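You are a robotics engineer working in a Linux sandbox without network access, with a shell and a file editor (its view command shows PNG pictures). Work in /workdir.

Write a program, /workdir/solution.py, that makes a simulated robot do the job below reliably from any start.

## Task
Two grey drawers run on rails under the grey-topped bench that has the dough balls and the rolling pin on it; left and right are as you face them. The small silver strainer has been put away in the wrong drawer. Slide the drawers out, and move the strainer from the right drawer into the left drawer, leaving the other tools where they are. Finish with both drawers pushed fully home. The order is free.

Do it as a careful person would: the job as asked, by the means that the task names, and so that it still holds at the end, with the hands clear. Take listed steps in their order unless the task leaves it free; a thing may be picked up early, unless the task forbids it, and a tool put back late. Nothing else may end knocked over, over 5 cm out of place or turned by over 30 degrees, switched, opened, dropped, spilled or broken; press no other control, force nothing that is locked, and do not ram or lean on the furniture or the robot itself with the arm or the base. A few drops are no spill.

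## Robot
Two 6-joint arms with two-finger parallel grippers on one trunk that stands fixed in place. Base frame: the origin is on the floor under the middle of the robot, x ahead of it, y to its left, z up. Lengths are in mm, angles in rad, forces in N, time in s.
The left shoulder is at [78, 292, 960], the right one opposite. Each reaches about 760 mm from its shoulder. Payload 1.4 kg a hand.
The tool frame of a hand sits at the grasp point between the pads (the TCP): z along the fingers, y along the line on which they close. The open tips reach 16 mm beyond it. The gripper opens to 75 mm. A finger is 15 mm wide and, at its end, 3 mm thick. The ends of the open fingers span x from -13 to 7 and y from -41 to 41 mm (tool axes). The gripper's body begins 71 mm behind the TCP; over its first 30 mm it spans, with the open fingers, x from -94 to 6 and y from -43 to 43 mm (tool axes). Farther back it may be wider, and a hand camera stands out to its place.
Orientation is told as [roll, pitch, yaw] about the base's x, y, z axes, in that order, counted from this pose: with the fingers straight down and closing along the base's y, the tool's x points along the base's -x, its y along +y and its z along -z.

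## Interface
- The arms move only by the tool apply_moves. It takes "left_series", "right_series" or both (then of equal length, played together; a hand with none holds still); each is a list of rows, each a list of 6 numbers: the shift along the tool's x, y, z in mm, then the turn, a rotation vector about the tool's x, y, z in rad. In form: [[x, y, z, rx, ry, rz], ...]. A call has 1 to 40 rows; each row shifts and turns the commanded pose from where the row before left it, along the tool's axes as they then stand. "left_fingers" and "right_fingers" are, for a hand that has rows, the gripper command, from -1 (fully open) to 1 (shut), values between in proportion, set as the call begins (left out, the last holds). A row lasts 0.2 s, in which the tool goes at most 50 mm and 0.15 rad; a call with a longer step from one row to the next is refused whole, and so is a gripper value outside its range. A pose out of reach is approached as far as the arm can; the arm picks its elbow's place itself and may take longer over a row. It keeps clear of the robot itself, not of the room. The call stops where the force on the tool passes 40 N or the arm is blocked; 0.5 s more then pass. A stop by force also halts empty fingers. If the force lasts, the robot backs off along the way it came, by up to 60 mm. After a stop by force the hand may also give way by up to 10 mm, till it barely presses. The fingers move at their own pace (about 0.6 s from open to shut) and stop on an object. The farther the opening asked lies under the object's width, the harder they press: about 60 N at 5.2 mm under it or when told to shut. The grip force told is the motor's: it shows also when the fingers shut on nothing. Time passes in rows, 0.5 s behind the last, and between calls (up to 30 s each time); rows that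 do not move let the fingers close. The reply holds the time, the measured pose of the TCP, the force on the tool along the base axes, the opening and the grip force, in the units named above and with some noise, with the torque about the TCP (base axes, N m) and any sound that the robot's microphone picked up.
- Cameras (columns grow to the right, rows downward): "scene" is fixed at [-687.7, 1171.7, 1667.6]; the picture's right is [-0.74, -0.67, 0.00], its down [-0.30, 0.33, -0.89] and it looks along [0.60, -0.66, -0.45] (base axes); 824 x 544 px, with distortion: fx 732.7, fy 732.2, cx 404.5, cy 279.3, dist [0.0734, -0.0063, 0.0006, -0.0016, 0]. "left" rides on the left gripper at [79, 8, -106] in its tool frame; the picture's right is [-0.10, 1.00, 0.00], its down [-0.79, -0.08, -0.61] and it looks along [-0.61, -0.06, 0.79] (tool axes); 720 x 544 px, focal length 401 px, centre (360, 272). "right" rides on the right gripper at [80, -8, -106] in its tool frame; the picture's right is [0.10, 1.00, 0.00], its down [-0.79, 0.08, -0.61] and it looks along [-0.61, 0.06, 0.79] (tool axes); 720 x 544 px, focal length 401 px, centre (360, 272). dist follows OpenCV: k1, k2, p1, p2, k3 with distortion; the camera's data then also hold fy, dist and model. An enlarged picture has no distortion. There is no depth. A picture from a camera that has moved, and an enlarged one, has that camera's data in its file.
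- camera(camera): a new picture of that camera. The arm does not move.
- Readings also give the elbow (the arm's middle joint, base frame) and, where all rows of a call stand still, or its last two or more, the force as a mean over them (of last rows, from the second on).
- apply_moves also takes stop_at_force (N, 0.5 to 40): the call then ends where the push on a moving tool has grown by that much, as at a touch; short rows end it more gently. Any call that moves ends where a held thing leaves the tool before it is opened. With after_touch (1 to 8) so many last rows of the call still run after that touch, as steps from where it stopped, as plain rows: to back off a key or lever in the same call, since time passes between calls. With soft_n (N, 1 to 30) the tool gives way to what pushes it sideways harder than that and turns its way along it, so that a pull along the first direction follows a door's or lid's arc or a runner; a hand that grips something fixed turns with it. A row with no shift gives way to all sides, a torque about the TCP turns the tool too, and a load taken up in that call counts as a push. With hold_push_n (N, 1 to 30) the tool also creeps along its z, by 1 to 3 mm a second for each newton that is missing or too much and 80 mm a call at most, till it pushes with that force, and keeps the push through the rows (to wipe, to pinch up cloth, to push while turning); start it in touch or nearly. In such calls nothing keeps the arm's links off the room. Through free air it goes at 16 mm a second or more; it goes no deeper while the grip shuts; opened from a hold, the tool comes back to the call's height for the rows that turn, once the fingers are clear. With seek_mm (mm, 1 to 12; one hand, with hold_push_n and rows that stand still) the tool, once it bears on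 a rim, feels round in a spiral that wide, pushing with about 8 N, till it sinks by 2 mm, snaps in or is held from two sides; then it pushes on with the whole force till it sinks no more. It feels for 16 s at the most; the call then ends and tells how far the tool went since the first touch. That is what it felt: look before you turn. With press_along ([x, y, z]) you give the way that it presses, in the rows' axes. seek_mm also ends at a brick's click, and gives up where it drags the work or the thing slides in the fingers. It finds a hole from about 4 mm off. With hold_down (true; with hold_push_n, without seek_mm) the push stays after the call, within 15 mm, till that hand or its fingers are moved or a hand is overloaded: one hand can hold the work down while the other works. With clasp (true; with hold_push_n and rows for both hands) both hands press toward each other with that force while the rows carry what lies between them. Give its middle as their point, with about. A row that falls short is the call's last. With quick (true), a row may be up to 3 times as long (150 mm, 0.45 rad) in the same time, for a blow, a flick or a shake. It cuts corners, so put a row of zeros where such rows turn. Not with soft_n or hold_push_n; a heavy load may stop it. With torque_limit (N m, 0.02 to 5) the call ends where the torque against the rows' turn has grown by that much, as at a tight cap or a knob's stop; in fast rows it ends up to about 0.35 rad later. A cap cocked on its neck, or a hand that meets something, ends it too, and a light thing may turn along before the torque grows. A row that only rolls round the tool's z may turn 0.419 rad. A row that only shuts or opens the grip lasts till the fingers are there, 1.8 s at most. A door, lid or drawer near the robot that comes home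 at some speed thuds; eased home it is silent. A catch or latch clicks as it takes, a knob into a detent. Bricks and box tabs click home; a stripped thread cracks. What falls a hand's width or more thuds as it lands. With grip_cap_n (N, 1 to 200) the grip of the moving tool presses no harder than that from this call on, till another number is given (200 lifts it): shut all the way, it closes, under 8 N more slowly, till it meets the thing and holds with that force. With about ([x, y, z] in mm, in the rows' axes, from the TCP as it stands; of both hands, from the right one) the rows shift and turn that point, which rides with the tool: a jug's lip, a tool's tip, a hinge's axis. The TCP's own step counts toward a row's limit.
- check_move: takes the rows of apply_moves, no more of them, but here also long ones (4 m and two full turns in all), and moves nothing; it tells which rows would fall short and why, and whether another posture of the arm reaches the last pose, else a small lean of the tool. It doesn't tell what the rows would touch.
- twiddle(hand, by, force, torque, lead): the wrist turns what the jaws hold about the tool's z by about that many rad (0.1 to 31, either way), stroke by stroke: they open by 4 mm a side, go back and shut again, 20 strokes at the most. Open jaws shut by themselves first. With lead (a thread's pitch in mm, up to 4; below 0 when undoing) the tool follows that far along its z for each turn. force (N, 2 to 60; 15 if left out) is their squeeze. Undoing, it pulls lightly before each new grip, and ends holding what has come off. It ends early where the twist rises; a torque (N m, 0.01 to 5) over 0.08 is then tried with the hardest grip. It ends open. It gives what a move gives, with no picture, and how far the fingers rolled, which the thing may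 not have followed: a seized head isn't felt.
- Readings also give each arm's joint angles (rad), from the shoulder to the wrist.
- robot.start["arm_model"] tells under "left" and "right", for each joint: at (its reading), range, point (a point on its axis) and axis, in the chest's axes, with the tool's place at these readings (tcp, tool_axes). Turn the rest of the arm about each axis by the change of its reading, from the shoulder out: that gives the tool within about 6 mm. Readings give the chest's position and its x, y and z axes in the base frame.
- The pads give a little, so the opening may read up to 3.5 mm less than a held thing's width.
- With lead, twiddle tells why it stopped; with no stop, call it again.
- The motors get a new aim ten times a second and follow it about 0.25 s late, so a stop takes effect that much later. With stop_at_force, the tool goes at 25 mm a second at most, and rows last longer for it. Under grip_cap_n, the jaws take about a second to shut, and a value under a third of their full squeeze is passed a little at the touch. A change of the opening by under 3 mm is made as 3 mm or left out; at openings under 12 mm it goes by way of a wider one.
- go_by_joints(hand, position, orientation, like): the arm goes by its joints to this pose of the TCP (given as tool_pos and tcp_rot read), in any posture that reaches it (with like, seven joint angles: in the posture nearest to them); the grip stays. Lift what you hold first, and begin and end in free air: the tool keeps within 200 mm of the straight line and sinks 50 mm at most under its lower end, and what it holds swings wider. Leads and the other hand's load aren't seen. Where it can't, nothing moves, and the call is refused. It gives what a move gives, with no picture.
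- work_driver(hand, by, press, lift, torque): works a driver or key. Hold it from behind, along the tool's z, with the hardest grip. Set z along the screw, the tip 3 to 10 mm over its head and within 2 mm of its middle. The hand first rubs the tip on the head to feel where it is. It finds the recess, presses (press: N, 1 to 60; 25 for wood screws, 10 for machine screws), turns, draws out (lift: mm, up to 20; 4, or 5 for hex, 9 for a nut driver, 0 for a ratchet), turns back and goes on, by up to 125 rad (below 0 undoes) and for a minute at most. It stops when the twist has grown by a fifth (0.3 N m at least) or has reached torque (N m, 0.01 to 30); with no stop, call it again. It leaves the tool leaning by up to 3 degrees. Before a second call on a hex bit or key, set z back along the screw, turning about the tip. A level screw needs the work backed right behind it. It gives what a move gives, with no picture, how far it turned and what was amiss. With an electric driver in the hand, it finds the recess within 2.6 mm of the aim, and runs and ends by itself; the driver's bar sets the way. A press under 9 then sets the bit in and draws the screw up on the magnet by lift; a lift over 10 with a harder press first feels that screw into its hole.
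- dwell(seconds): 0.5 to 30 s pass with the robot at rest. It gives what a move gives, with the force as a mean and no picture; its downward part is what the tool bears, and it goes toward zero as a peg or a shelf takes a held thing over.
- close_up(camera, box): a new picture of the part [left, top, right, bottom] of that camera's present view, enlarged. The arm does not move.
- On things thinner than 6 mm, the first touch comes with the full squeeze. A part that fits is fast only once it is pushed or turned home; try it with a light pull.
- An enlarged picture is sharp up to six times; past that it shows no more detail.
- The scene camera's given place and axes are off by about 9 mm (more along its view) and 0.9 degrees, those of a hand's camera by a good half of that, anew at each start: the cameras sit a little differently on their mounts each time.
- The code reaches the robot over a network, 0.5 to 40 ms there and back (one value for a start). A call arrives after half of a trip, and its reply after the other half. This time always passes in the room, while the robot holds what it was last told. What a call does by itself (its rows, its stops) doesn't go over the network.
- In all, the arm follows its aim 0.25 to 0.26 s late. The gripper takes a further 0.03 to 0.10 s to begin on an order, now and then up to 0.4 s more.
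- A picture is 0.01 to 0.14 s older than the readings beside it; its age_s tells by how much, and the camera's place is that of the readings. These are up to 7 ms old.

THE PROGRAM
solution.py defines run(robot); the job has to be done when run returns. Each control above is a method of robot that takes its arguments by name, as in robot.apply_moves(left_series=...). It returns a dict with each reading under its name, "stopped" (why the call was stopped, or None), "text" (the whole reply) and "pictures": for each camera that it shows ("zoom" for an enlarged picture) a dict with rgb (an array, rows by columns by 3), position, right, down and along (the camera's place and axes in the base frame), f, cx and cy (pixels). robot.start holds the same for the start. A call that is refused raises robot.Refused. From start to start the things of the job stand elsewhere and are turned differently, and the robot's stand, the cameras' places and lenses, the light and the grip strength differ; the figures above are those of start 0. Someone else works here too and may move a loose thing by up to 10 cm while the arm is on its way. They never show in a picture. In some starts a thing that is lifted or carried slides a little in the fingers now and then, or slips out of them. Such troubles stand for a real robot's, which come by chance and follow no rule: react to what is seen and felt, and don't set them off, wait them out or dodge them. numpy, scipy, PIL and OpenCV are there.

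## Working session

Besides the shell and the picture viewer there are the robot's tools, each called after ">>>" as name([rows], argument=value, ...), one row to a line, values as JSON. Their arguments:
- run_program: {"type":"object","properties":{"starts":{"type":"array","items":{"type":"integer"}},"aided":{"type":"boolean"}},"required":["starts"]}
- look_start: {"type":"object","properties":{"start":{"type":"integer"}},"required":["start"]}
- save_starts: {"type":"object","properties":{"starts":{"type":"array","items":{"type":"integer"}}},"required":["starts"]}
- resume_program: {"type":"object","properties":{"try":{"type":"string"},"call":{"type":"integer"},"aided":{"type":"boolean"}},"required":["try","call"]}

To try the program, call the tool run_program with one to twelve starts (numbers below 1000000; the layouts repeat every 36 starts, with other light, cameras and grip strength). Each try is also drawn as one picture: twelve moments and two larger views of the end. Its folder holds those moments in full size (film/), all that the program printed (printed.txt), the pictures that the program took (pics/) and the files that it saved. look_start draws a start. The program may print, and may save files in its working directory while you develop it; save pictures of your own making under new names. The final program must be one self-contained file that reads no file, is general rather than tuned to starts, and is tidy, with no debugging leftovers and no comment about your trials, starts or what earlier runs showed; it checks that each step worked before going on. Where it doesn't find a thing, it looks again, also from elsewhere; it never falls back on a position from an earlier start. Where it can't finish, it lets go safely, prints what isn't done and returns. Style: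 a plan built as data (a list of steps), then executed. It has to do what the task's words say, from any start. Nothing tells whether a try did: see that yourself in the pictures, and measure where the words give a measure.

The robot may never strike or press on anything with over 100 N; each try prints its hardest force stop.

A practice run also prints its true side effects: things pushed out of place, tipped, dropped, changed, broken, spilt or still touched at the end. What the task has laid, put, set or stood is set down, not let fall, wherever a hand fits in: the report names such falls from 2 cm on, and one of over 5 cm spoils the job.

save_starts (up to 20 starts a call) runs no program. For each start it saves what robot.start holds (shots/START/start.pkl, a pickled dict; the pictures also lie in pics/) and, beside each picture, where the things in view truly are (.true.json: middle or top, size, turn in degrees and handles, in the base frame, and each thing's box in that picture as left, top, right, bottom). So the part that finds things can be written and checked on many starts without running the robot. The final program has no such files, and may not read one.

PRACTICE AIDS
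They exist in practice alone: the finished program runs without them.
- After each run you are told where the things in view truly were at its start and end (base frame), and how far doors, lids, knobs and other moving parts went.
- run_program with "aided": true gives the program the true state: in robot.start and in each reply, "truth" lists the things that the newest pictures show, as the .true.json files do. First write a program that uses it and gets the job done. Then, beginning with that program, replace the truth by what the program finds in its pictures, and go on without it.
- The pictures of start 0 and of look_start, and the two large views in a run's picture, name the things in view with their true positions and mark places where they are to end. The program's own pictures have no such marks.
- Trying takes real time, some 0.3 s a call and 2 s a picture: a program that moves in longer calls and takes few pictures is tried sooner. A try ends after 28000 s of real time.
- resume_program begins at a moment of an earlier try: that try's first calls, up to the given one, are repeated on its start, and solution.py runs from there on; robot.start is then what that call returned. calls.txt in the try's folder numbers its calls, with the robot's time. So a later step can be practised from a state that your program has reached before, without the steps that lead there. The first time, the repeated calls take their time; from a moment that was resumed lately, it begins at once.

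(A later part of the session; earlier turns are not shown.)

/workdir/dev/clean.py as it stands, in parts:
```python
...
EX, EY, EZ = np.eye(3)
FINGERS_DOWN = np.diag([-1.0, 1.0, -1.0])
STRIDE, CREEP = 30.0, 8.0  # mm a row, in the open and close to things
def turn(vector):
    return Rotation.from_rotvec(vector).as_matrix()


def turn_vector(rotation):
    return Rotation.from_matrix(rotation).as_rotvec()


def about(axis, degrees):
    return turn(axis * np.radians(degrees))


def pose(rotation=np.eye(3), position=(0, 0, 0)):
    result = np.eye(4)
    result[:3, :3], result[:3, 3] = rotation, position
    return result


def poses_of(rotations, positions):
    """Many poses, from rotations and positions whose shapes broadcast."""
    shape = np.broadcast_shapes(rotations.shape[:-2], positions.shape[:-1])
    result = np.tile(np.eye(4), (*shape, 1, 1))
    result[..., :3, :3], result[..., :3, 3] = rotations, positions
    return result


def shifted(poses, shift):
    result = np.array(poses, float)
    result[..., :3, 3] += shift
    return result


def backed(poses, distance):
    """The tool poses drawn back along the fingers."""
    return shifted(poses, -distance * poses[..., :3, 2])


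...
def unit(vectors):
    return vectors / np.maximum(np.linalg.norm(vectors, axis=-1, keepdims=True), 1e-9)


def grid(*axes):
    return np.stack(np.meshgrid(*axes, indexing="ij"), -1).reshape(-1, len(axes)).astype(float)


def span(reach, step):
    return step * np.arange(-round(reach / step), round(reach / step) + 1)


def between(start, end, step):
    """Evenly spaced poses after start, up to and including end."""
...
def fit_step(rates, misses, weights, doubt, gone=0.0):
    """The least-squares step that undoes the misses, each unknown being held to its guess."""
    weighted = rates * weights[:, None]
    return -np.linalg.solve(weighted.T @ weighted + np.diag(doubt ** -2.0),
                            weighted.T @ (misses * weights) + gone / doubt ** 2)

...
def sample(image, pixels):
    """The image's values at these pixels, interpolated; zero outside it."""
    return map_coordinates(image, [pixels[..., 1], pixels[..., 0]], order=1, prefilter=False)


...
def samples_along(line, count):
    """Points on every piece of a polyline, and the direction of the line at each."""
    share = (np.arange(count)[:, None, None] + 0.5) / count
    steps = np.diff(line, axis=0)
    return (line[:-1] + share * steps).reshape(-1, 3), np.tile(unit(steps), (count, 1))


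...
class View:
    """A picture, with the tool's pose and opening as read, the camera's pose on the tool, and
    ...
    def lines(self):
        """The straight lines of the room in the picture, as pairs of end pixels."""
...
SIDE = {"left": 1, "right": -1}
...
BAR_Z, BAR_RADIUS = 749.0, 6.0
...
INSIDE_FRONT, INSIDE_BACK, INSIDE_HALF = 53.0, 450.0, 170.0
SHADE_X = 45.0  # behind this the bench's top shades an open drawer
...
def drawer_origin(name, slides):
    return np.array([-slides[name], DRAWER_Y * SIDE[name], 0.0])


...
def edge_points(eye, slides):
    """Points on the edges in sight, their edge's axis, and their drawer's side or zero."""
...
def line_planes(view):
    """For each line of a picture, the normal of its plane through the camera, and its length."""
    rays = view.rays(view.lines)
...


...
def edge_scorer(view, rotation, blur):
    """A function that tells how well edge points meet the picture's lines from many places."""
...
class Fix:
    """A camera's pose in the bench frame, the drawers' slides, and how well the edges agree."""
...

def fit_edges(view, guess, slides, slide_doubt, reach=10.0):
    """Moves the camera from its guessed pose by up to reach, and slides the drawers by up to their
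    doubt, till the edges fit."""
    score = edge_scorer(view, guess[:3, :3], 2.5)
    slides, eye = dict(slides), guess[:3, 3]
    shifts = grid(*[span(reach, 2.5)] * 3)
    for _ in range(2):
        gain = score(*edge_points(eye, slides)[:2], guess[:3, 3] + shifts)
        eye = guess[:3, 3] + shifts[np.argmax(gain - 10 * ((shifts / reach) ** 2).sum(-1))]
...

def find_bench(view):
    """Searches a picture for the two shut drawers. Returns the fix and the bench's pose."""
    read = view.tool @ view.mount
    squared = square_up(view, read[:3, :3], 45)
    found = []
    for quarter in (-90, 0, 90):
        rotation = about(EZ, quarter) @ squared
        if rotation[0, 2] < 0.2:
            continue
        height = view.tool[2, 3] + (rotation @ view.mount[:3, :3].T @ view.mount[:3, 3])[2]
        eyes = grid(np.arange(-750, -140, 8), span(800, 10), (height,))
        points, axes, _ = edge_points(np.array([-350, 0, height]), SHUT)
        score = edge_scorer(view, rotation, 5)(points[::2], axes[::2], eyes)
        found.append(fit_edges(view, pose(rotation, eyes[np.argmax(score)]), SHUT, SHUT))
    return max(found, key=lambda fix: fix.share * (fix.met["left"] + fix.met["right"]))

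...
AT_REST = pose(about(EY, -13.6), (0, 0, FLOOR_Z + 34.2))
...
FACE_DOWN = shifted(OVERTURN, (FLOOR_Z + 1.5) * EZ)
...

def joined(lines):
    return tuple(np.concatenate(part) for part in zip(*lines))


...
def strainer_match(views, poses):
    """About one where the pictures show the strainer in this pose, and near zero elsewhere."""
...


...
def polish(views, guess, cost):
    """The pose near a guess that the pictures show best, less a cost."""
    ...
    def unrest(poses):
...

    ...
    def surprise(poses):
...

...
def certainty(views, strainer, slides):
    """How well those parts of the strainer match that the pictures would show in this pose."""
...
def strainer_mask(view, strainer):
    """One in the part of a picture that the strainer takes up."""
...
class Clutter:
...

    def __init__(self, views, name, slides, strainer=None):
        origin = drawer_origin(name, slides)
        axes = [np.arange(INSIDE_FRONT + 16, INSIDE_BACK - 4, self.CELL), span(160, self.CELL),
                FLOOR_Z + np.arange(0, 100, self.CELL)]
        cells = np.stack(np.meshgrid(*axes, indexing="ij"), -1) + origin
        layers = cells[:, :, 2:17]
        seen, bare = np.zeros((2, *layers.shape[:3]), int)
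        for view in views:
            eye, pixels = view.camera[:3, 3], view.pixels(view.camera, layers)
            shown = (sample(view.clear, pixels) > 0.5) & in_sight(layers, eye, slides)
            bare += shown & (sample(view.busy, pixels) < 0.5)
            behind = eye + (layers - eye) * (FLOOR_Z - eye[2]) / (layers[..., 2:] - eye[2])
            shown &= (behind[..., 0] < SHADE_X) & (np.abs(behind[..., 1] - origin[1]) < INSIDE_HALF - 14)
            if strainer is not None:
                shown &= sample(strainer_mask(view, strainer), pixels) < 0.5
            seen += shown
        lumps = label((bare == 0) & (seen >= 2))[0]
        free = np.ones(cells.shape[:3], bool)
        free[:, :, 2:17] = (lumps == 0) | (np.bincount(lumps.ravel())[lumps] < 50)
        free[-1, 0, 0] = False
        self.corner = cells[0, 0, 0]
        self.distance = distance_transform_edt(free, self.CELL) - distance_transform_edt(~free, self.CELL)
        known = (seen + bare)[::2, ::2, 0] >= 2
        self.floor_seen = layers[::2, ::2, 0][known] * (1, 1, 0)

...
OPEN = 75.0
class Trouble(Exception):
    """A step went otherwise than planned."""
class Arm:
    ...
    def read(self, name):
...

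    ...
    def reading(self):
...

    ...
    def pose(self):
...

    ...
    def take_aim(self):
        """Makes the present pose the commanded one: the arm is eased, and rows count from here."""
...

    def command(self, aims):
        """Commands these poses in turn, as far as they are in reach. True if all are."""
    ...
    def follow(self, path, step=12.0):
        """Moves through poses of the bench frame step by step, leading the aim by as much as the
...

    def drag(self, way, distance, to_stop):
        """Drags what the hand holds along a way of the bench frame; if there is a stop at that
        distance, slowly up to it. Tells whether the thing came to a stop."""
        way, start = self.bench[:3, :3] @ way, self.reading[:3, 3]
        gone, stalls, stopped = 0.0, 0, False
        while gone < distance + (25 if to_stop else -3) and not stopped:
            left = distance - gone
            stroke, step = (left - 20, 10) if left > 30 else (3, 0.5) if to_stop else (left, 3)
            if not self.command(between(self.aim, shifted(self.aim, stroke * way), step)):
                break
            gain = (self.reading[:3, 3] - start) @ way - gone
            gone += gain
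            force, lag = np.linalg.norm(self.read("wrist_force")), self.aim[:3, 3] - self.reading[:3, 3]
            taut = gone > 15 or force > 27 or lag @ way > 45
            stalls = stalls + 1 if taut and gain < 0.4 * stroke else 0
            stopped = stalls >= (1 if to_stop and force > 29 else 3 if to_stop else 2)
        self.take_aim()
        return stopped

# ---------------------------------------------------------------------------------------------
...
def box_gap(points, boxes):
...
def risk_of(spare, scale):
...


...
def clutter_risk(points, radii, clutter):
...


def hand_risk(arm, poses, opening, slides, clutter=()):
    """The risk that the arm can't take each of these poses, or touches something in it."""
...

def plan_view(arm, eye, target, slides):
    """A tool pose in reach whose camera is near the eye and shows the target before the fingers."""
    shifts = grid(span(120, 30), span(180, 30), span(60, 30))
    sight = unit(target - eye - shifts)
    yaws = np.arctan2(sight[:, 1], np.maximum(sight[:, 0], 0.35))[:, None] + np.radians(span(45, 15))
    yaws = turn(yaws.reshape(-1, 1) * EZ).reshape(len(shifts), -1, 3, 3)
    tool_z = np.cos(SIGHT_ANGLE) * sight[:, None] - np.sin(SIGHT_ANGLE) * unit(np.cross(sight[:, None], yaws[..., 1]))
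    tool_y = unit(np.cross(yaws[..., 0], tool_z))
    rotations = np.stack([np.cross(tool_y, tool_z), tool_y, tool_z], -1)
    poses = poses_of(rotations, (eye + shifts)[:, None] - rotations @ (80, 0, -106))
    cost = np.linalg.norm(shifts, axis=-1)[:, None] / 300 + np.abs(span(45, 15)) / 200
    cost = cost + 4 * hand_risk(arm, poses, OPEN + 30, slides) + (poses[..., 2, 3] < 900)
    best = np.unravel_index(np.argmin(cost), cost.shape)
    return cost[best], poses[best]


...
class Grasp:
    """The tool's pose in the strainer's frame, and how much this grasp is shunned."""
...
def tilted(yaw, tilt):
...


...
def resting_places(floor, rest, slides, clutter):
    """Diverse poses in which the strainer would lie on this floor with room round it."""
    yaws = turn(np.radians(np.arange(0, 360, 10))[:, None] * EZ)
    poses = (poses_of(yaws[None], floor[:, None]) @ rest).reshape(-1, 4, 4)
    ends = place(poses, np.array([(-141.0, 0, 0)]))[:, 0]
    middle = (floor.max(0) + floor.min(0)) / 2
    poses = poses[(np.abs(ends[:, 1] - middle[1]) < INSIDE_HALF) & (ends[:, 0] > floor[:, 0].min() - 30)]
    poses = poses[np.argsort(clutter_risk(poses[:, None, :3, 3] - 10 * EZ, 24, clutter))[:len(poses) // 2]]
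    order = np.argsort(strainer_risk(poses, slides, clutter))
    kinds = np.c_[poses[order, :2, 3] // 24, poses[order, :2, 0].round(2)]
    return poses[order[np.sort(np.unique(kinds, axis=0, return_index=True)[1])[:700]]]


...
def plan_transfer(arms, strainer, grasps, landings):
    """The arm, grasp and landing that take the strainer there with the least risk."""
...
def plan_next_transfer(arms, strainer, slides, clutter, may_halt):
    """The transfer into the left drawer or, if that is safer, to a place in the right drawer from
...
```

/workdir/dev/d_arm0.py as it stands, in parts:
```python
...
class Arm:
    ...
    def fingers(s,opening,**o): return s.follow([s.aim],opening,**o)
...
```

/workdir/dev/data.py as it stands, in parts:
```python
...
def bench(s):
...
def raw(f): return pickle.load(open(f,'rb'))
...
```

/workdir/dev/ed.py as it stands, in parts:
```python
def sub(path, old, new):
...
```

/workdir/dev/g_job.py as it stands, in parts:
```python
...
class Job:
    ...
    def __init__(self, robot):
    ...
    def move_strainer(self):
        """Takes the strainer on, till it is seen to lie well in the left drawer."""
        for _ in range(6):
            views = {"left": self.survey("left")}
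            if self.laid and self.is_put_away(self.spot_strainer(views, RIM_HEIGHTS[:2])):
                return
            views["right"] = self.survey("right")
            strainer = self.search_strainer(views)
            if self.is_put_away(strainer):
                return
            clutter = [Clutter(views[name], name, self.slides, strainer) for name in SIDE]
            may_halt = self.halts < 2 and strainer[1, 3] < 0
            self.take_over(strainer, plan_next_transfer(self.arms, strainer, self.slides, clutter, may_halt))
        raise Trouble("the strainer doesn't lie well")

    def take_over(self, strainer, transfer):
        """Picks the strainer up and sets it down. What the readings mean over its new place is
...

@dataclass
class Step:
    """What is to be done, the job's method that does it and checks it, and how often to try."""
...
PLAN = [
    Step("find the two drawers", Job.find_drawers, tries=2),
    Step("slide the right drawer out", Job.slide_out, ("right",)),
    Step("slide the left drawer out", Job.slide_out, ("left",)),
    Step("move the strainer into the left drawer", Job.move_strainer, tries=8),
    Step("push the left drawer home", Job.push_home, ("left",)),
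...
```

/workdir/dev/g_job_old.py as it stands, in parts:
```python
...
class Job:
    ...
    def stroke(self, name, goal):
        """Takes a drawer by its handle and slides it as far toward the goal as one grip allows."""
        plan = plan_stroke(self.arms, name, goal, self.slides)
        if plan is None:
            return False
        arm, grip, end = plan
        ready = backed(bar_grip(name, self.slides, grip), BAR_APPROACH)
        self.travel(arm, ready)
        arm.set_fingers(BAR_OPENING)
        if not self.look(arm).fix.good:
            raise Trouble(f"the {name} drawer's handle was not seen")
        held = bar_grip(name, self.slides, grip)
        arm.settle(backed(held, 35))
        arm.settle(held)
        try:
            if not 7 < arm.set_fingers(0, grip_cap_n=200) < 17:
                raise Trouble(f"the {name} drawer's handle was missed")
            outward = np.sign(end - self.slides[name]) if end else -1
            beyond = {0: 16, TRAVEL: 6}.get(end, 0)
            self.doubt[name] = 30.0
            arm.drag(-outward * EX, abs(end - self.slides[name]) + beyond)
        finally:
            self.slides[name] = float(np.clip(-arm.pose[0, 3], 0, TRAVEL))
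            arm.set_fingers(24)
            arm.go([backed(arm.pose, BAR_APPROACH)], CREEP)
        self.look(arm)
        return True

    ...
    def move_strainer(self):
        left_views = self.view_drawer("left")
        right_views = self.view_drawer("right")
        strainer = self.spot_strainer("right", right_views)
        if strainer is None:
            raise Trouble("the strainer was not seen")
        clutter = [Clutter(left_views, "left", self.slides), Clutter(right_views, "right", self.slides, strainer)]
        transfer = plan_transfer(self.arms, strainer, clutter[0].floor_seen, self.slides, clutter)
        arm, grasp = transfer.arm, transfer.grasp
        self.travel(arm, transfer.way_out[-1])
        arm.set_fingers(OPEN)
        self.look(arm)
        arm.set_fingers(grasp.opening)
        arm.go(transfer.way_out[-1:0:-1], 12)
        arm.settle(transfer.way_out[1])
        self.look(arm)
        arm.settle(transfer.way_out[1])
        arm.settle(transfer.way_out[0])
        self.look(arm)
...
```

```bash
cd /workdir/dev && mkdir -p bak6 && cp [a-g]_*.py z_debug.py clean.py bak6/ && awk 'length>100{print FILENAME":"FNR": "$0}' a_base.py b_view.py c_bench.py d_strainer.py e_arm.py f_plan.py g_job.py
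```

```text
b_view.py:43:         grey = cv2.resize(self.grey, None, fx=1 / factor, fy=1 / factor, interpolation=cv2.INTER_AREA)
b_view.py:85:             total = total + np.tanh(outward * side * (gx * way[:, 1] - gy * way[:, 0]) / 0.08).sum(-1)
b_view.py:140:     return View(grey, picture["f"], np.array([picture["cx"], picture["cy"]]), tool, opening, mount, mount)
c_bench.py:23:                 *[((10, y, BAR_Z), 0, 26, side * BAR_RADIUS) for y in (-71, 71) for side in (-1, 1)]]
c_bench.py:105:         return sum(sample(maps[axis], view.pixels(pose(rotation), points[axes == axis] - eyes[:, None])).sum(-1)
c_bench.py:150:         beside = (along > -3) & (along < lengths + 3) & (np.abs(heading @ across.T) < 0.03 + 1.5 / lengths)
c_bench.py:157:         rates = np.transpose([((view.pixels(camera, points + motion) - pixels) * across[nearest]).sum(-1)
c_bench.py:159:         gone = np.r_[camera[:3, 3] - guess[:3, 3], 1000 * turn_vector(camera[:3, :3] @ guess[:3, :3].T), 0, 0]
c_bench.py:160:         doubt = np.r_[[0.4 * reach] * 3, 2, 2, 2, [min(slide_doubt[name], 3) + 0.01 for name in SIDE]]
d_strainer.py:27:        samples_along(np.array([(37, 7, 0), (44, 6, 0), (46.5, 0, 0), (44, -6, 0), (37, -7, 0)]), 1)])
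d_strainer.py:28: BESIDE_WIRES = joined([samples_along(np.array([(-60, y, 0), (-130, y, 0)]), 6) for y in (-13, 0, 13)])
d_strainer.py:105:         found.append(polish(views, tries[np.argmax(strainer_match(views, tries) - unrest(tries) / 3)], unrest))
d_strainer.py:117:     return polish([view], tries[np.argmax(strainer_match([view], tries) - surprise(tries))], surprise)
d_strainer.py:160:             shown &= (behind[..., 0] < SHADE_X) & (np.abs(behind[..., 1] - origin[1]) < INSIDE_HALF - 14)
d_strainer.py:169:         self.distance = distance_transform_edt(free, self.CELL) - distance_transform_edt(~free, self.CELL)
e_arm.py:82:         stopped = "it leant on something" if "leant on" in self.reply["text"] else self.reply["stopped"]
e_arm.py:123:             force, lag = np.linalg.norm(self.read("wrist_force")), self.aim[:3, 3] - self.reading[:3, 3]
f_plan.py:18:     return np.r_[finger, finger * (1, -1, 1, 1), body, wrist, [(87, 0, -126, 24), (30, 0, -126, 14)]]
f_plan.py:67:     return sum(0.5 * np.exp(-(((poses - mishap) / scales) ** 2).sum((-1, -2))) for mishap in arm.mishaps)
f_plan.py:96:     return risk_of((box_gap(centres, walls) - radii).min(-1) - 4, 6) + clutter_risk(centres, radii, clutter)
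f_plan.py:131:     yaws = np.arctan2(sight[:, 1], np.maximum(sight[:, 0], 0.35))[:, None] + np.radians(span(45, 15))
f_plan.py:133:     tool_z = np.cos(SIGHT_ANGLE) * sight[:, None] - np.sin(SIGHT_ANGLE) * unit(np.cross(sight[:, None], yaws[..., 1]))
f_plan.py:168:                                             hand_risk(arm, backed(grips, BAR_APPROACH), BAR_OPENING, moved))
f_plan.py:170:     effort = [0.3 + np.interp(tilt, (0, 15, 25, 45, 55), (0.1 if goal else 0.8, 0.05 if goal else 0.2, 0, 0, 0.15))
f_plan.py:178:         stroke = (*options[option], stations[start + 1 + end]) if cost.min() < cost_from[start] else None
f_plan.py:214:     for angle, side, yaw, tilt, lean in grid(range(50, 131, 20), (1, -1), (90, -90), range(-15, 51, 13), (0, 12)):
f_plan.py:216:         yield Grasp(pose(about(EZ, angle * side)) @ tool, 1.3 + abs(tilt - 10) / 300, width=4, play=15)
f_plan.py:257:         return hand_risk(arm, poses, opening, slides, clutter).max() + held.max() / 2 + (way[0][0, 3] - way[2][0, 3] - way[2][2, 3] + way[0][2, 3]) / 4000
f_plan.py:264:     ways = [[pose(turn(angle / 2 * EZ) @ start[:3, :3], (start[:3, 3] + end[:3, 3]) / 2 - back * EX), end]
f_plan.py:280:     poses = poses[(np.abs(ends[:, 1] - middle[1]) < INSIDE_HALF) & (ends[:, 0] > floor[:, 0].min() - 30)]
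f_plan.py:281:     poses = poses[np.argsort(clutter_risk(poses[:, None, :3, 3] - 10 * EZ, 24, clutter))[:len(poses) // 2]]
f_plan.py:345:     left, right = [resting_places(things.floor_seen, AT_REST if upright else FACE_DOWN, slides, clutter)
f_plan.py:355:     return min(direct, plan_transfer(arms, strainer, grasps, halts), key=lambda transfer: transfer.cost)
g_job.py:97:         """Learns where each camera sits on its hand, and looks for the bench from several places."""
g_job.py:151:             plan = plan_stroke(self.arms, name, goal, {**self.slides, name: max(self.slides[name], 1.0)})
g_job.py:172:         arm = min(plans, key=lambda arm: sum(cost for cost, _ in plans[arm]) + 0.1 * (arm.hand != name))
g_job.py:190:         """The strainer's pose, if the views of some drawers show it with its rim near these heights."""
g_job.py:191:         places = grid(np.arange(INSIDE_FRONT + 20, INSIDE_BACK - 30, 3), span(INSIDE_HALF + 10, 3), (0,))
g_job.py:219:         return (centres[:, 0].min() > INSIDE_FRONT - 8 and np.abs(centres[:, 1]).max() < INSIDE_HALF + 8
g_job.py:234:             self.take_over(strainer, plan_next_transfer(self.arms, strainer, self.slides, clutter, may_halt))
g_job.py:240:         arm, grasp, way_out, way_in = transfer.arm, transfer.grasp, transfer.way_out, transfer.way_in
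g_job.py:269:             arm.follow(retreat or [shifted(arm.pose, max(way_out[-1][2, 3] - arm.pose[2, 3], 1) * EZ)], 20)
g_job.py:279:         if certainty([view], seen, self.slides) < 0.4 or np.linalg.norm(shift) > leeway or abs(twist) > 0.17:
g_job.py:291:                 arm.follow([corner], 12 if min(corner[2, 3], passed[-1][2, 3]) < way_out[-1][2, 3] - 30 else 30)
```

```bash
cd /workdir/dev && cat > 0_head.py <<'E'
"""Moves the small strainer from the bench's right drawer into its left one, and shuts both.

The job is the list of steps in PLAN, at the end of this file. The hand cameras find the bench by
its straight edges, and the strainer by its rim, mesh and wire handle. Each picture of the bench
also corrects the pose that the arm reports. Strokes, grasps and the strainer's new place are
chosen by the reach and the room that they leave, and each step is checked by touch and by sight.
"""

E
cat > /tmp/e5.py <<'E'
from ed import sub
# ---- views
sub('b_view.py','''        grey = cv2.resize(self.grey, None, fx=1 / factor, fy=1 / factor, interpolation=cv2.INTER_AREA)
        return replace(self, grey=grey, focal=self.focal / factor,
                       centre=(self.centre + 0.5) / factor - 0.5)''','''        scale = 1 / factor
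        grey = cv2.resize(self.grey, None, fx=scale, fy=scale, interpolation=cv2.INTER_AREA)
        return replace(self, grey=grey, focal=self.focal * scale,
                       centre=(self.centre + 0.5) * scale - 0.5)''')
sub('b_view.py','''            total = total + np.tanh(outward * side * (gx * way[:, 1] - gy * way[:, 0]) / 0.08).sum(-1)
''','''            brightening = outward * side * (gx * way[:, 1] - gy * way[:, 0])
            total = total + np.tanh(brightening / 0.08).sum(-1)
''')
sub('b_view.py','''    return View(grey, picture["f"], np.array([picture["cx"], picture["cy"]]), tool, opening, mount, mount)''','''    centre = np.array([picture["cx"], picture["cy"]])
    return View(grey, picture["f"], centre, tool, opening, mount, camera=mount)''')
# ---- bench
sub('c_bench.py','''                *[((10, y, BAR_Z), 0, 26, side * BAR_RADIUS) for y in (-71, 71) for side in (-1, 1)]]''','''                *[((10, y, BAR_Z), 0, 26, side * BAR_RADIUS)
                  for y in (-71, 71) for side in (-1, 1)]]''')
sub('c_bench.py','''        return sum(sample(maps[axis], view.pixels(pose(rotation), points[axes == axis] - eyes[:, None])).sum(-1)
                   for axis in range(3))
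''','''        pixels = view.pixels(pose(rotation), points - eyes[:, None])
        return sum(sample(maps[axis], pixels[:, axes == axis]).sum(-1) for axis in range(3))
''')
s=open('c_bench.py').read(); a=s.index('def fit_edges'); b=s.index('def find_bench')
s=s[:a]+'''def search_edges(view, guess, slides, slide_doubt, reach):
    """The camera's place within reach of its guessed one, and the drawers' slides within their
    doubt, at which the most edges meet lines."""
    score, slides = edge_scorer(view, guess[:3, :3], 2.5), dict(slides)
    eye, shifts = guess[:3, 3], grid(*[span(reach, 2.5)] * 3)
    for _ in range(2):
        gain = score(*edge_points(eye, slides)[:2], guess[:3, 3] + shifts)
        eye = guess[:3, 3] + shifts[np.argmax(gain - 10 * ((shifts / reach) ** 2).sum(-1))]
        for name, side in SIDE.items():
            points, axes, owners = edge_points(eye, slides)
            more = span(slide_doubt[name], 2)
            own = (owners == side) & (axes != 0)
            gain = score(points[own], axes[own], eye + more[:, None] * EX) - np.abs(more) / 10
            slides[name] += more[np.argmax(gain)]
    return eye, slides


def nearest_lines(view, pixels, headings):
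    """How far each pixel lies beside the nearest line with its heading, and that line's normal."""
    starts, lengths = view.lines[:, 0], line_planes(view)[1]
    ways = unit(view.lines[:, 1] - starts)
    normals = ways[:, ::-1] * (1, -1)
    along, off = [((pixels[:, None] - starts) * way).sum(-1) for way in (ways, normals)]
    parallel = np.abs(headings @ normals.T) < 0.03 + 1.5 / lengths
    off = np.where(parallel & (along > -3) & (along < lengths + 3), off, 99)
    nearest = np.abs(off).argmin(1)
    return off[np.arange(len(off)), nearest], normals[nearest]


def fit_edges(view, guess, slides, slide_doubt, reach=10.0):
    """Moves the camera from its guessed pose, and slides the drawers, till the edges fit. The
    unknowns are the camera's place in mm, its turn in mrad, and the two slides."""
    eye, slides = search_edges(view, guess, slides, slide_doubt, reach)
    camera = pose(guess[:3, :3], eye)
    doubt = np.r_[[0.4 * reach] * 3, [2] * 3, [min(slide_doubt[name], 3) + 0.01 for name in SIDE]]
    for width in (3, 3, 2, 2, 1.5, 1.5):
        points, axes, owners = edge_points(camera[:3, 3], slides)
        pixels = view.pixels(camera, points)
        shown = sample(view.clear, pixels) > 0.5
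        points, axes, owners, pixels = points[shown], axes[shown], owners[shown], pixels[shown]
        headings = unit(view.pixels(camera, points + np.eye(3)[axes]) - pixels)
        off, normals = nearest_lines(view, pixels, headings)
        motions = [-axis for axis in np.eye(3)]
        motions += [-np.cross(axis, points - camera[:3, 3]) / 1000 for axis in np.eye(3)]
        motions += [-EX * (owners == side)[:, None] for side in SIDE.values()]
        rates = np.transpose([((view.pixels(camera, points + motion) - pixels) * normals).sum(-1)
                              for motion in motions])
        turned = turn_vector(camera[:3, :3] @ guess[:3, :3].T)
        gone = np.r_[camera[:3, 3] - guess[:3, 3], 1000 * turned, 0, 0]
        step = fit_step(rates, off, np.exp(-0.25 * (off / width) ** 2) / 3, doubt, gone)
        camera = pose(turn(step[3:6] / 1000) @ camera[:3, :3], camera[:3, 3] + step[:3])
        slides = {name: slides[name] + more for name, more in zip(SIDE, step[6:])}
    close = np.abs(off) < 2
    met = {name: int((close & (owners == side) & (axes != 0)).sum()) for name, side in SIDE.items()}
    return Fix(camera, slides, {**met, "rest": int(close.sum()) - sum(met.values())},
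               close.sum() / max(len(close), 1))


'''+s[b:]
s=s.replace('"""Searches a picture for the two shut drawers. Returns the fix and the bench\'s pose."""','"""Searches a picture for the two shut drawers, wherever they are before the camera."""')
open('c_bench.py','w').write(s)
# ---- strainer
sub('d_strainer.py','''WIRES = joined(
    [samples_along(np.array([(-38, 9 * side, 0), (-55, 6 * side, 0)]), 3) for side in (1, -1)]
    + [samples_along(np.array([(-55, 6 * side, 0), (-135, 7.3 * side, 0)]), 12) for side in (1, -1)]
    + [samples_along(np.array([(-135, 7.3, 0), (-140, 3, 0), (-140, -3, 0), (-135, -7.3, 0)]), 1),
       samples_along(np.array([(37, 7, 0), (44, 6, 0), (46.5, 0, 0), (44, -6, 0), (37, -7, 0)]), 1)])
BESIDE_WIRES = joined([samples_along(np.array([(-60, y, 0), (-130, y, 0)]), 6) for y in (-13, 0, 13)])
''','''WIRES = joined([*[wire([(-38, 9 * side), (-55, 6 * side)], 3) for side in (1, -1)],
                *[wire([(-55, 6 * side), (-135, 7.3 * side)], 12) for side in (1, -1)],
                wire([(-135, 7.3), (-140, 3), (-140, -3), (-135, -7.3)], 1),
                wire([(37, 7), (44, 6), (46.5, 0), (44, -6), (37, -7)], 1)])
BESIDE_WIRES = joined([wire([(-60, y), (-130, y)], 6) for y in (-13, 0, 13)])
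''')
sub('d_strainer.py','''def joined(lines):''','''def wire(corners, count):
    """Samples along a line in the plane of the rim."""
    return samples_along(np.c_[corners, np.zeros(len(corners))], count)


def joined(lines):''')
sub('d_strainer.py','''        found.append(polish(views, tries[np.argmax(strainer_match(views, tries) - unrest(tries) / 3)], unrest))
''','''        guess = tries[np.argmax(strainer_match(views, tries) - unrest(tries) / 3)]
        found.append(polish(views, guess, unrest))
''')
sub('d_strainer.py','''    return polish([view], tries[np.argmax(strainer_match([view], tries) - surprise(tries))], surprise)
''','''    guess = tries[np.argmax(strainer_match([view], tries) - surprise(tries))]
    return polish([view], guess, surprise)
''')
sub('d_strainer.py','''            shown &= (behind[..., 0] < SHADE_X) & (np.abs(behind[..., 1] - origin[1]) < INSIDE_HALF - 14)
            if strainer is not None:
                shown &= sample(strainer_mask(view, strainer), pixels) < 0.5
            seen += shown
''','''            shown &= behind[..., 0] < SHADE_X
            shown &= np.abs(behind[..., 1] - origin[1]) < INSIDE_HALF - 14
            seen += shown & (sample(strainer_mask(view, strainer), pixels) < 0.5)
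''')
sub('d_strainer.py','def __init__(self, views, name, slides, strainer=None):','def __init__(self, views, name, slides, strainer):')
sub('d_strainer.py','''        free[-1, 0, 0] = False
''','''        free[-1, 0, 0] = False  # so that distances are defined in an empty drawer, too
''')
sub('d_strainer.py','''        self.distance = distance_transform_edt(free, self.CELL) - distance_transform_edt(~free, self.CELL)
''','''        self.distance = self.CELL * (distance_transform_edt(free) - distance_transform_edt(~free))
''')
# ---- arm
sub('e_arm.py','''        stopped = "it leant on something" if "leant on" in self.reply["text"] else self.reply["stopped"]
        if stopped:
            self.take_aim()
            raise Trouble(f"the {self.hand} arm was stopped: {stopped}")
''','''        why = "it leant on something" if "leant on" in self.reply["text"] else self.reply["stopped"]
        if why:
            self.take_aim()
            raise Trouble(f"the {self.hand} arm was stopped: {why}")
''')
s=open('e_arm.py').read(); a=s.index('    def drag(')
s=s[:a]+'''    def drag(self, way, distance, to_stop):
        """Drags what the hand holds along a way of the bench frame; if there is a stop at that
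        distance, slowly up to it. Tells whether the thing came to a stop."""
        way, start = self.bench[:3, :3] @ way, self.reading[:3, 3]
        gone, stalls, stopped = 0.0, 0, False
        while gone < distance + (25 if to_stop else -3) and not stopped:
            rest = distance - gone
            stroke, step = (rest - 20, 10) if rest > 30 else (3, 0.5) if to_stop else (rest, 3)
            if not self.command(between(self.aim, shifted(self.aim, stroke * way), step)):
                break
            gain = (self.reading[:3, 3] - start) @ way - gone
            gone += gain
            force = np.linalg.norm(self.read("wrist_force"))
            taut = gone > 15 or force > 27 or (self.aim - self.reading)[:3, 3] @ way > 45
            stalls = stalls + 1 if taut and gain < 0.4 * stroke else 0
            stopped = stalls >= (2 if not to_stop else 1 if force > 29 else 3)
        self.take_aim()
        return stopped
'''
open('e_arm.py','w').write(s)
# ---- planning
sub('f_plan.py','''    return np.r_[finger, finger * (1, -1, 1, 1), body, wrist, [(87, 0, -126, 24), (30, 0, -126, 14)]]''','''    camera = [(87, 0, -126, 24), (30, 0, -126, 14)]
    return np.r_[finger, finger * (1, -1, 1, 1), body, wrist, camera]''')
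sub('f_plan.py','''    return sum(0.5 * np.exp(-(((poses - mishap) / scales) ** 2).sum((-1, -2))) for mishap in arm.mishaps)''','''    return sum(0.5 * np.exp(-(((poses - mishap) / scales) ** 2).sum((-1, -2)))
               for mishap in arm.mishaps)''')
sub('f_plan.py','''    return risk_of((box_gap(centres, walls) - radii).min(-1) - 4, 6) + clutter_risk(centres, radii, clutter)''','''    gap = (box_gap(centres, walls) - radii).min(-1)
    return risk_of(gap - 4, 6) + clutter_risk(centres, radii, clutter)''')
s=open('f_plan.py').read(); a=s.index('def plan_view'); b=s.index('@dataclass\nclass Grasp')
s=s[:a]+'''CAMERA_PLACE = (80, 0, -106)  # in the tool frame, roughly
SIGHT_ANGLE = np.radians(24)  # between the fingers and the line of sight that clears them


def plan_view(arm, eye, target, slides):
    """A tool pose in reach whose camera is near the eye and shows the target before the fingers.
    Returns its cost, too."""
    shifts, swings = grid(span(120, 30), span(180, 30), span(60, 30)), span(45, 15)
    sight = unit(target - eye - shifts)[:, None]
    yaws = np.arctan2(sight[..., 1], np.maximum(sight[..., 0], 0.35)) + np.radians(swings)
    level = turn(yaws.reshape(-1, 1) * EZ).reshape(*yaws.shape, 3, 3)
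    upward = unit(np.cross(sight, level[..., 1]))
    tool_z = np.cos(SIGHT_ANGLE) * sight - np.sin(SIGHT_ANGLE) * upward
    tool_y = unit(np.cross(level[..., 0], tool_z))
    rotations = np.stack([np.cross(tool_y, tool_z), tool_y, tool_z], -1)
    poses = poses_of(rotations, (eye + shifts)[:, None] - rotations @ CAMERA_PLACE)
    cost = np.linalg.norm(shifts, axis=-1)[:, None] / 300 + np.abs(swings) / 200
    cost = cost + 4 * hand_risk(arm, poses, OPEN + 30, slides) + (poses[..., 2, 3] < 900)
    best = np.unravel_index(np.argmin(cost), cost.shape)
    return cost[best], poses[best]


BAR_OPENING, BAR_APPROACH = 30.0, 60.0
BAR_GRIPS = grid((90, -90), range(0, 56, 5), range(-40, 41, 10))


def bar_grip(name, slides, grips):
    """The tool's poses on a drawer's handle, for grips given as yaw, tilt and lean in degrees."""
    rotations = Rotation.from_euler("zxy", grips[..., [0, 2, 1]] * (1, 1, -1), degrees=True)
    return poses_of(rotations.as_matrix() @ FINGERS_DOWN, drawer_origin(name, slides) + BAR_Z * EZ)


def stroke_effort(arm, name, grip, pulling):
    """What a stroke costs, its risks apart. A steep hand bends far under a push, and a flat or
    outward-facing one sees little of the bench."""
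    yaw, tilt, lean = grip
    steep = np.interp(tilt, (0, 15, 25), (0.1, 0.05, 0) if pulling else (0.8, 0.2, 0))
    flat = 0.015 * max(tilt - 45, 0)
    outward = 0.3 * (yaw * SIDE[arm.hand] > 0)
    return 0.3 + steep + flat + outward + abs(lean) / 150 + 0.2 * (arm.hand != name)


def plan_stroke(arms, name, goal, slides):
    """The first of the strokes that best slide a drawer toward its goal, as an arm, a grip and
    the slide it reaches; None if no stroke is worth making."""
    pulling, first = goal > 0, max(slides[name], 1.0)
    stations = np.linspace(first, goal, max(int(np.ceil(abs(goal - first) / 10)), 1) + 1)
    # The degrees by which the soft wrist tilts under the drawer's drag.
    give = np.interp(BAR_GRIPS[:, 1], (20, 35), (10, 5) if pulling else (-26, -16))[:, None] * EY
    holding, passing = [], []
    for slide in stations:
        moved = {**slides, name: slide}
        grips, bent = bar_grip(name, moved, BAR_GRIPS), bar_grip(name, moved, BAR_GRIPS + give)
        before = backed(grips, BAR_APPROACH)
        holding.append(np.ravel([hand_risk(arm, bent, 12, {**slides, name: 0}) for arm in arms]))
        passing.append(np.ravel([np.maximum(hand_risk(arm, grips, 22, moved),
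                                            hand_risk(arm, before, BAR_OPENING, moved))
                                 for arm in arms]))
    options = list(itertools.product(arms, BAR_GRIPS))
    efforts = [stroke_effort(arm, name, grip, pulling) for arm, grip in options]
    cost_from = np.abs(goal - stations) / 50 + (0 if pulling else 20) * (stations > 0)
    for start in reversed(range(len(stations) - 1)):
        risks = np.maximum(np.maximum.accumulate(holding[start:]), passing[start:])
        costs = (np.maximum(risks, passing[start]) + efforts + cost_from[start:, None])[1:]
        worthwhile = costs.min() < cost_from[start]
        cost_from[start] = min(costs.min(), cost_from[start])
    end, option = np.unravel_index(np.argmin(costs), costs.shape)
    return (*options[option], stations[end + 1]) if worthwhile else None


'''+s[b:]
open('f_plan.py','w').write(s)
sub('f_plan.py','''    for angle, side, yaw, tilt, lean in grid(range(50, 131, 20), (1, -1), (90, -90), range(-15, 51, 13), (0, 12)):
        tool = backed(pose(about(EY, lean) @ tilted(yaw, tilt), (33, 0, 0)), 4)
        yield Grasp(pose(about(EZ, angle * side)) @ tool, 1.3 + abs(tilt - 10) / 300, width=4, play=15)
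''','''    angles = [angle * side for angle in range(50, 131, 20) for side in (1, -1)]
    for angle, yaw, tilt, lean in grid(angles, (90, -90), range(-15, 51, 13), (0, 12)):
        tool = backed(pose(about(EY, lean) @ tilted(yaw, tilt), (33, 0, 0)), 4)
        yield Grasp(pose(about(EZ, angle)) @ tool, 1.3 + abs(tilt - 10) / 300, width=4, play=15)
''')
sub('f_plan.py','''        return hand_risk(arm, poses, opening, slides, clutter).max() + held.max() / 2 + (way[0][0, 3] - way[2][0, 3] - way[2][2, 3] + way[0][2, 3]) / 4000
''','''        detour = (way[0] - way[2])[:3, 3].sum() / 4000
        return hand_risk(arm, poses, opening, slides, clutter).max() + held.max() / 2 + detour
''')
sub('f_plan.py','''    ways = [[pose(turn(angle / 2 * EZ) @ start[:3, :3], (start[:3, 3] + end[:3, 3]) / 2 - back * EX), end]
''','''    middle = (start[:3, 3] + end[:3, 3]) / 2
    ways = [[pose(turn(angle / 2 * EZ) @ start[:3, :3], middle - back * EX), end]
''')
sub('f_plan.py','''    middle = (floor.max(0) + floor.min(0)) / 2
    poses = poses[(np.abs(ends[:, 1] - middle[1]) < INSIDE_HALF) & (ends[:, 0] > floor[:, 0].min() - 30)]
    poses = poses[np.argsort(clutter_risk(poses[:, None, :3, 3] - 10 * EZ, 24, clutter))[:len(poses) // 2]]
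''','''    aside = np.abs(ends[:, 1] - (floor[:, 1].max() + floor[:, 1].min()) / 2)
    poses = poses[(aside < INSIDE_HALF) & (ends[:, 0] > floor[:, 0].min() - 30)]
    bowl_risks = clutter_risk(poses[:, None, :3, 3] - 10 * EZ, 24, clutter)
    poses = poses[np.argsort(bowl_risks)[:len(poses) // 2]]
''')
sub('f_plan.py','''    left, right = [resting_places(things.floor_seen, AT_REST if upright else FACE_DOWN, slides, clutter)
                   for things in clutter]
''','''    rest = AT_REST if upright else FACE_DOWN
    left, right = [resting_places(things.floor_seen, rest, slides, clutter) for things in clutter]
''')
sub('f_plan.py','''    return min(direct, plan_transfer(arms, strainer, grasps, halts), key=lambda transfer: transfer.cost)''','''    halting = plan_transfer(arms, strainer, grasps, halts)
    return halting if halting.cost < direct.cost else direct''')
# ---- job
sub('g_job.py','''        """Learns where each camera sits on its hand, and looks for the bench from several places."""''','''        """Learns where the cameras sit on the hands, and seeks the bench from several places."""''')
sub('g_job.py','plan = plan_stroke(self.arms, name, goal, {**self.slides, name: max(self.slides[name], 1.0)})','plan = plan_stroke(self.arms, name, goal, self.slides)')
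sub('g_job.py','''        arm = min(plans, key=lambda arm: sum(cost for cost, _ in plans[arm]) + 0.1 * (arm.hand != name))
''','''        costs = {arm: sum(cost for cost, _ in plans[arm]) + 0.1 * (arm.hand != name)
                 for arm in self.arms}
        arm = min(costs, key=costs.get)
''')
sub('g_job.py','''        """The strainer's pose, if the views of some drawers show it with its rim near these heights."""
        places = grid(np.arange(INSIDE_FRONT + 20, INSIDE_BACK - 30, 3), span(INSIDE_HALF + 10, 3), (0,))
''','''        """The strainer's pose, if the drawers' views show it with its rim near these heights."""
        depths = np.arange(INSIDE_FRONT + 20, INSIDE_BACK - 30, 3)
        places = grid(depths, span(INSIDE_HALF + 10, 3), (0,))
''')
sub('g_job.py','''        return (centres[:, 0].min() > INSIDE_FRONT - 8 and np.abs(centres[:, 1]).max() < INSIDE_HALF + 8
''','''        return (centres[:, 0].min() > INSIDE_FRONT - 8
                and np.abs(centres[:, 1]).max() < INSIDE_HALF + 8
''')
sub('g_job.py','''            may_halt = self.halts < 2 and strainer[1, 3] < 0
            self.take_over(strainer, plan_next_transfer(self.arms, strainer, self.slides, clutter, may_halt))
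''','''            if min(len(things.floor_seen) for things in clutter) < 200:
                raise Trouble("too little was seen of the drawers' floors")
            may_halt = self.halts < 2 and strainer[1, 3] < 0
            transfer = plan_next_transfer(self.arms, strainer, self.slides, clutter, may_halt)
            self.take_over(strainer, transfer)
''')
sub('g_job.py','''        arm, grasp, way_out, way_in = transfer.arm, transfer.grasp, transfer.way_out, transfer.way_in
''','''        arm, grasp = transfer.arm, transfer.grasp
        way_out, way_in = transfer.way_out, transfer.way_in
''')
sub('g_job.py','''            arm.follow(retreat or [shifted(arm.pose, max(way_out[-1][2, 3] - arm.pose[2, 3], 1) * EZ)], 20)
''','''            straight_up = shifted(arm.pose, max(way_out[-1][2, 3] - arm.pose[2, 3], 1) * EZ)
            arm.follow(retreat or [straight_up], 20)
''')
sub('g_job.py','''        if certainty([view], seen, self.slides) < 0.4 or np.linalg.norm(shift) > leeway or abs(twist) > 0.17:
            return False
''','''        in_place = np.linalg.norm(shift) < leeway and abs(twist) < 0.17
        if not in_place or certainty([view], seen, self.slides) < 0.4:
            return False
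''')
sub('g_job.py','''                arm.follow([corner], 12 if min(corner[2, 3], passed[-1][2, 3]) < way_out[-1][2, 3] - 30 else 30)
''','''                in_drawer = min(corner[2, 3], passed[-1][2, 3]) < way_out[-1][2, 3] - 30
                arm.follow([corner], 12 if in_drawer else STRIDE)
''')
E
PYTHONPATH=. python3 /tmp/e5.py && sh build.sh && awk 'length>100{print FILENAME":"FNR": "$0}' clean.py; wc -l clean.py; OMP_NUM_THREADS=1 python3 t35.py; python3 - <<'E'
exec(open('/workdir/dev/pl.py').read())
import glob
m=[]
for f in glob.glob('/workdir/runs/01[789]_*/plan*.pkl'):
    d=raw(f); m.append([len(c['floor_seen']) for c in d['clutter']])
print(np.min(m,0),np.median(m,0))
E
```

```text
1483 clean.py
0 [572.  50.] | r: r45,0>111 r10,0>320 | l: l45,0>81 l10,0>320 | l: l15,0>170(41/-3/0.70) l50,0>0(18/16/0.70) | r: r15,0>140(16/-3/0.50) r55,0>0(29/20/0.87)
1 [622.   0.] | r: r35,0>310 none | l: l35,0>310 none | l: l25,0>116(32/9/0.69) l55,0>0(28/20/0.75) | r: r25,0>116(32/9/0.69) r55,0>0(28/20/0.75)
2 [582. 369.] | r: l45,-30>320 | l: l45,0>111 l10,10>270 none | l: l25,20>106(23/-12/0.76) l55,0>0(30/20/0.91) | r: l50,-40>0(40/17/0.52)
4 [522.  50.] | r: r45,0>111 r10,0>270 none | l: l45,0>111 l5,0>280 none | l: l10,0>164(21/-7/0.69) l35,0>58(30/22/0.78) l55,0>0(28/20/0.72) | r: r15,0>145(23/-3/0.67) r50,0>0(20/16/0.93)
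5 [622. 100.] | r: r30,10>320 | l: l45,0>61 l20,10>320 | l: l25,10>120(28/-4/0.69) l55,0>0(28/20/0.59) | r: r25,0>130(50/9/0.37) r55,0>0(30/20/0.50)
6 [572.   0.] | r: r45,0>101 r10,0>320 | l: l45,0>101 l10,0>320 | l: l15,0>150(23/-3/0.60) l55,0>0(29/20/0.78) | r: r15,0>150(23/-3/0.60) r55,0>0(29/20/0.78)
7 [622.  50.] | r: r30,10>320 | l: l45,0>61 l25,10>320 | l: l25,0>110(25/9/0.73) l55,0>0(28/20/0.67) | r: r25,0>150(67/9/0.75) r55,0>0(29/20/0.74)
12 [522. 100.] | r: r45,0>91 r10,0>270 none | l: l40,0>101 l5,0>280 none | l: l10,0>164(19/-7/0.66) l35,10>68(28/14/0.74) l50,-10>0(24/16/0.56) | r: r15,0>135(17/-3/0.56) r50,10>0(30/16/0.95)
18 [672. -50.] | r: r35,0>320 | l: l40,0>320 | l: l25,0>270(69/9/0.93) l55,0>0(29/20/0.29) | r: r25,0>150(61/9/0.69) r55,0>0(28/20/0.61)
[1114 1114] [1470. 1392.]
```

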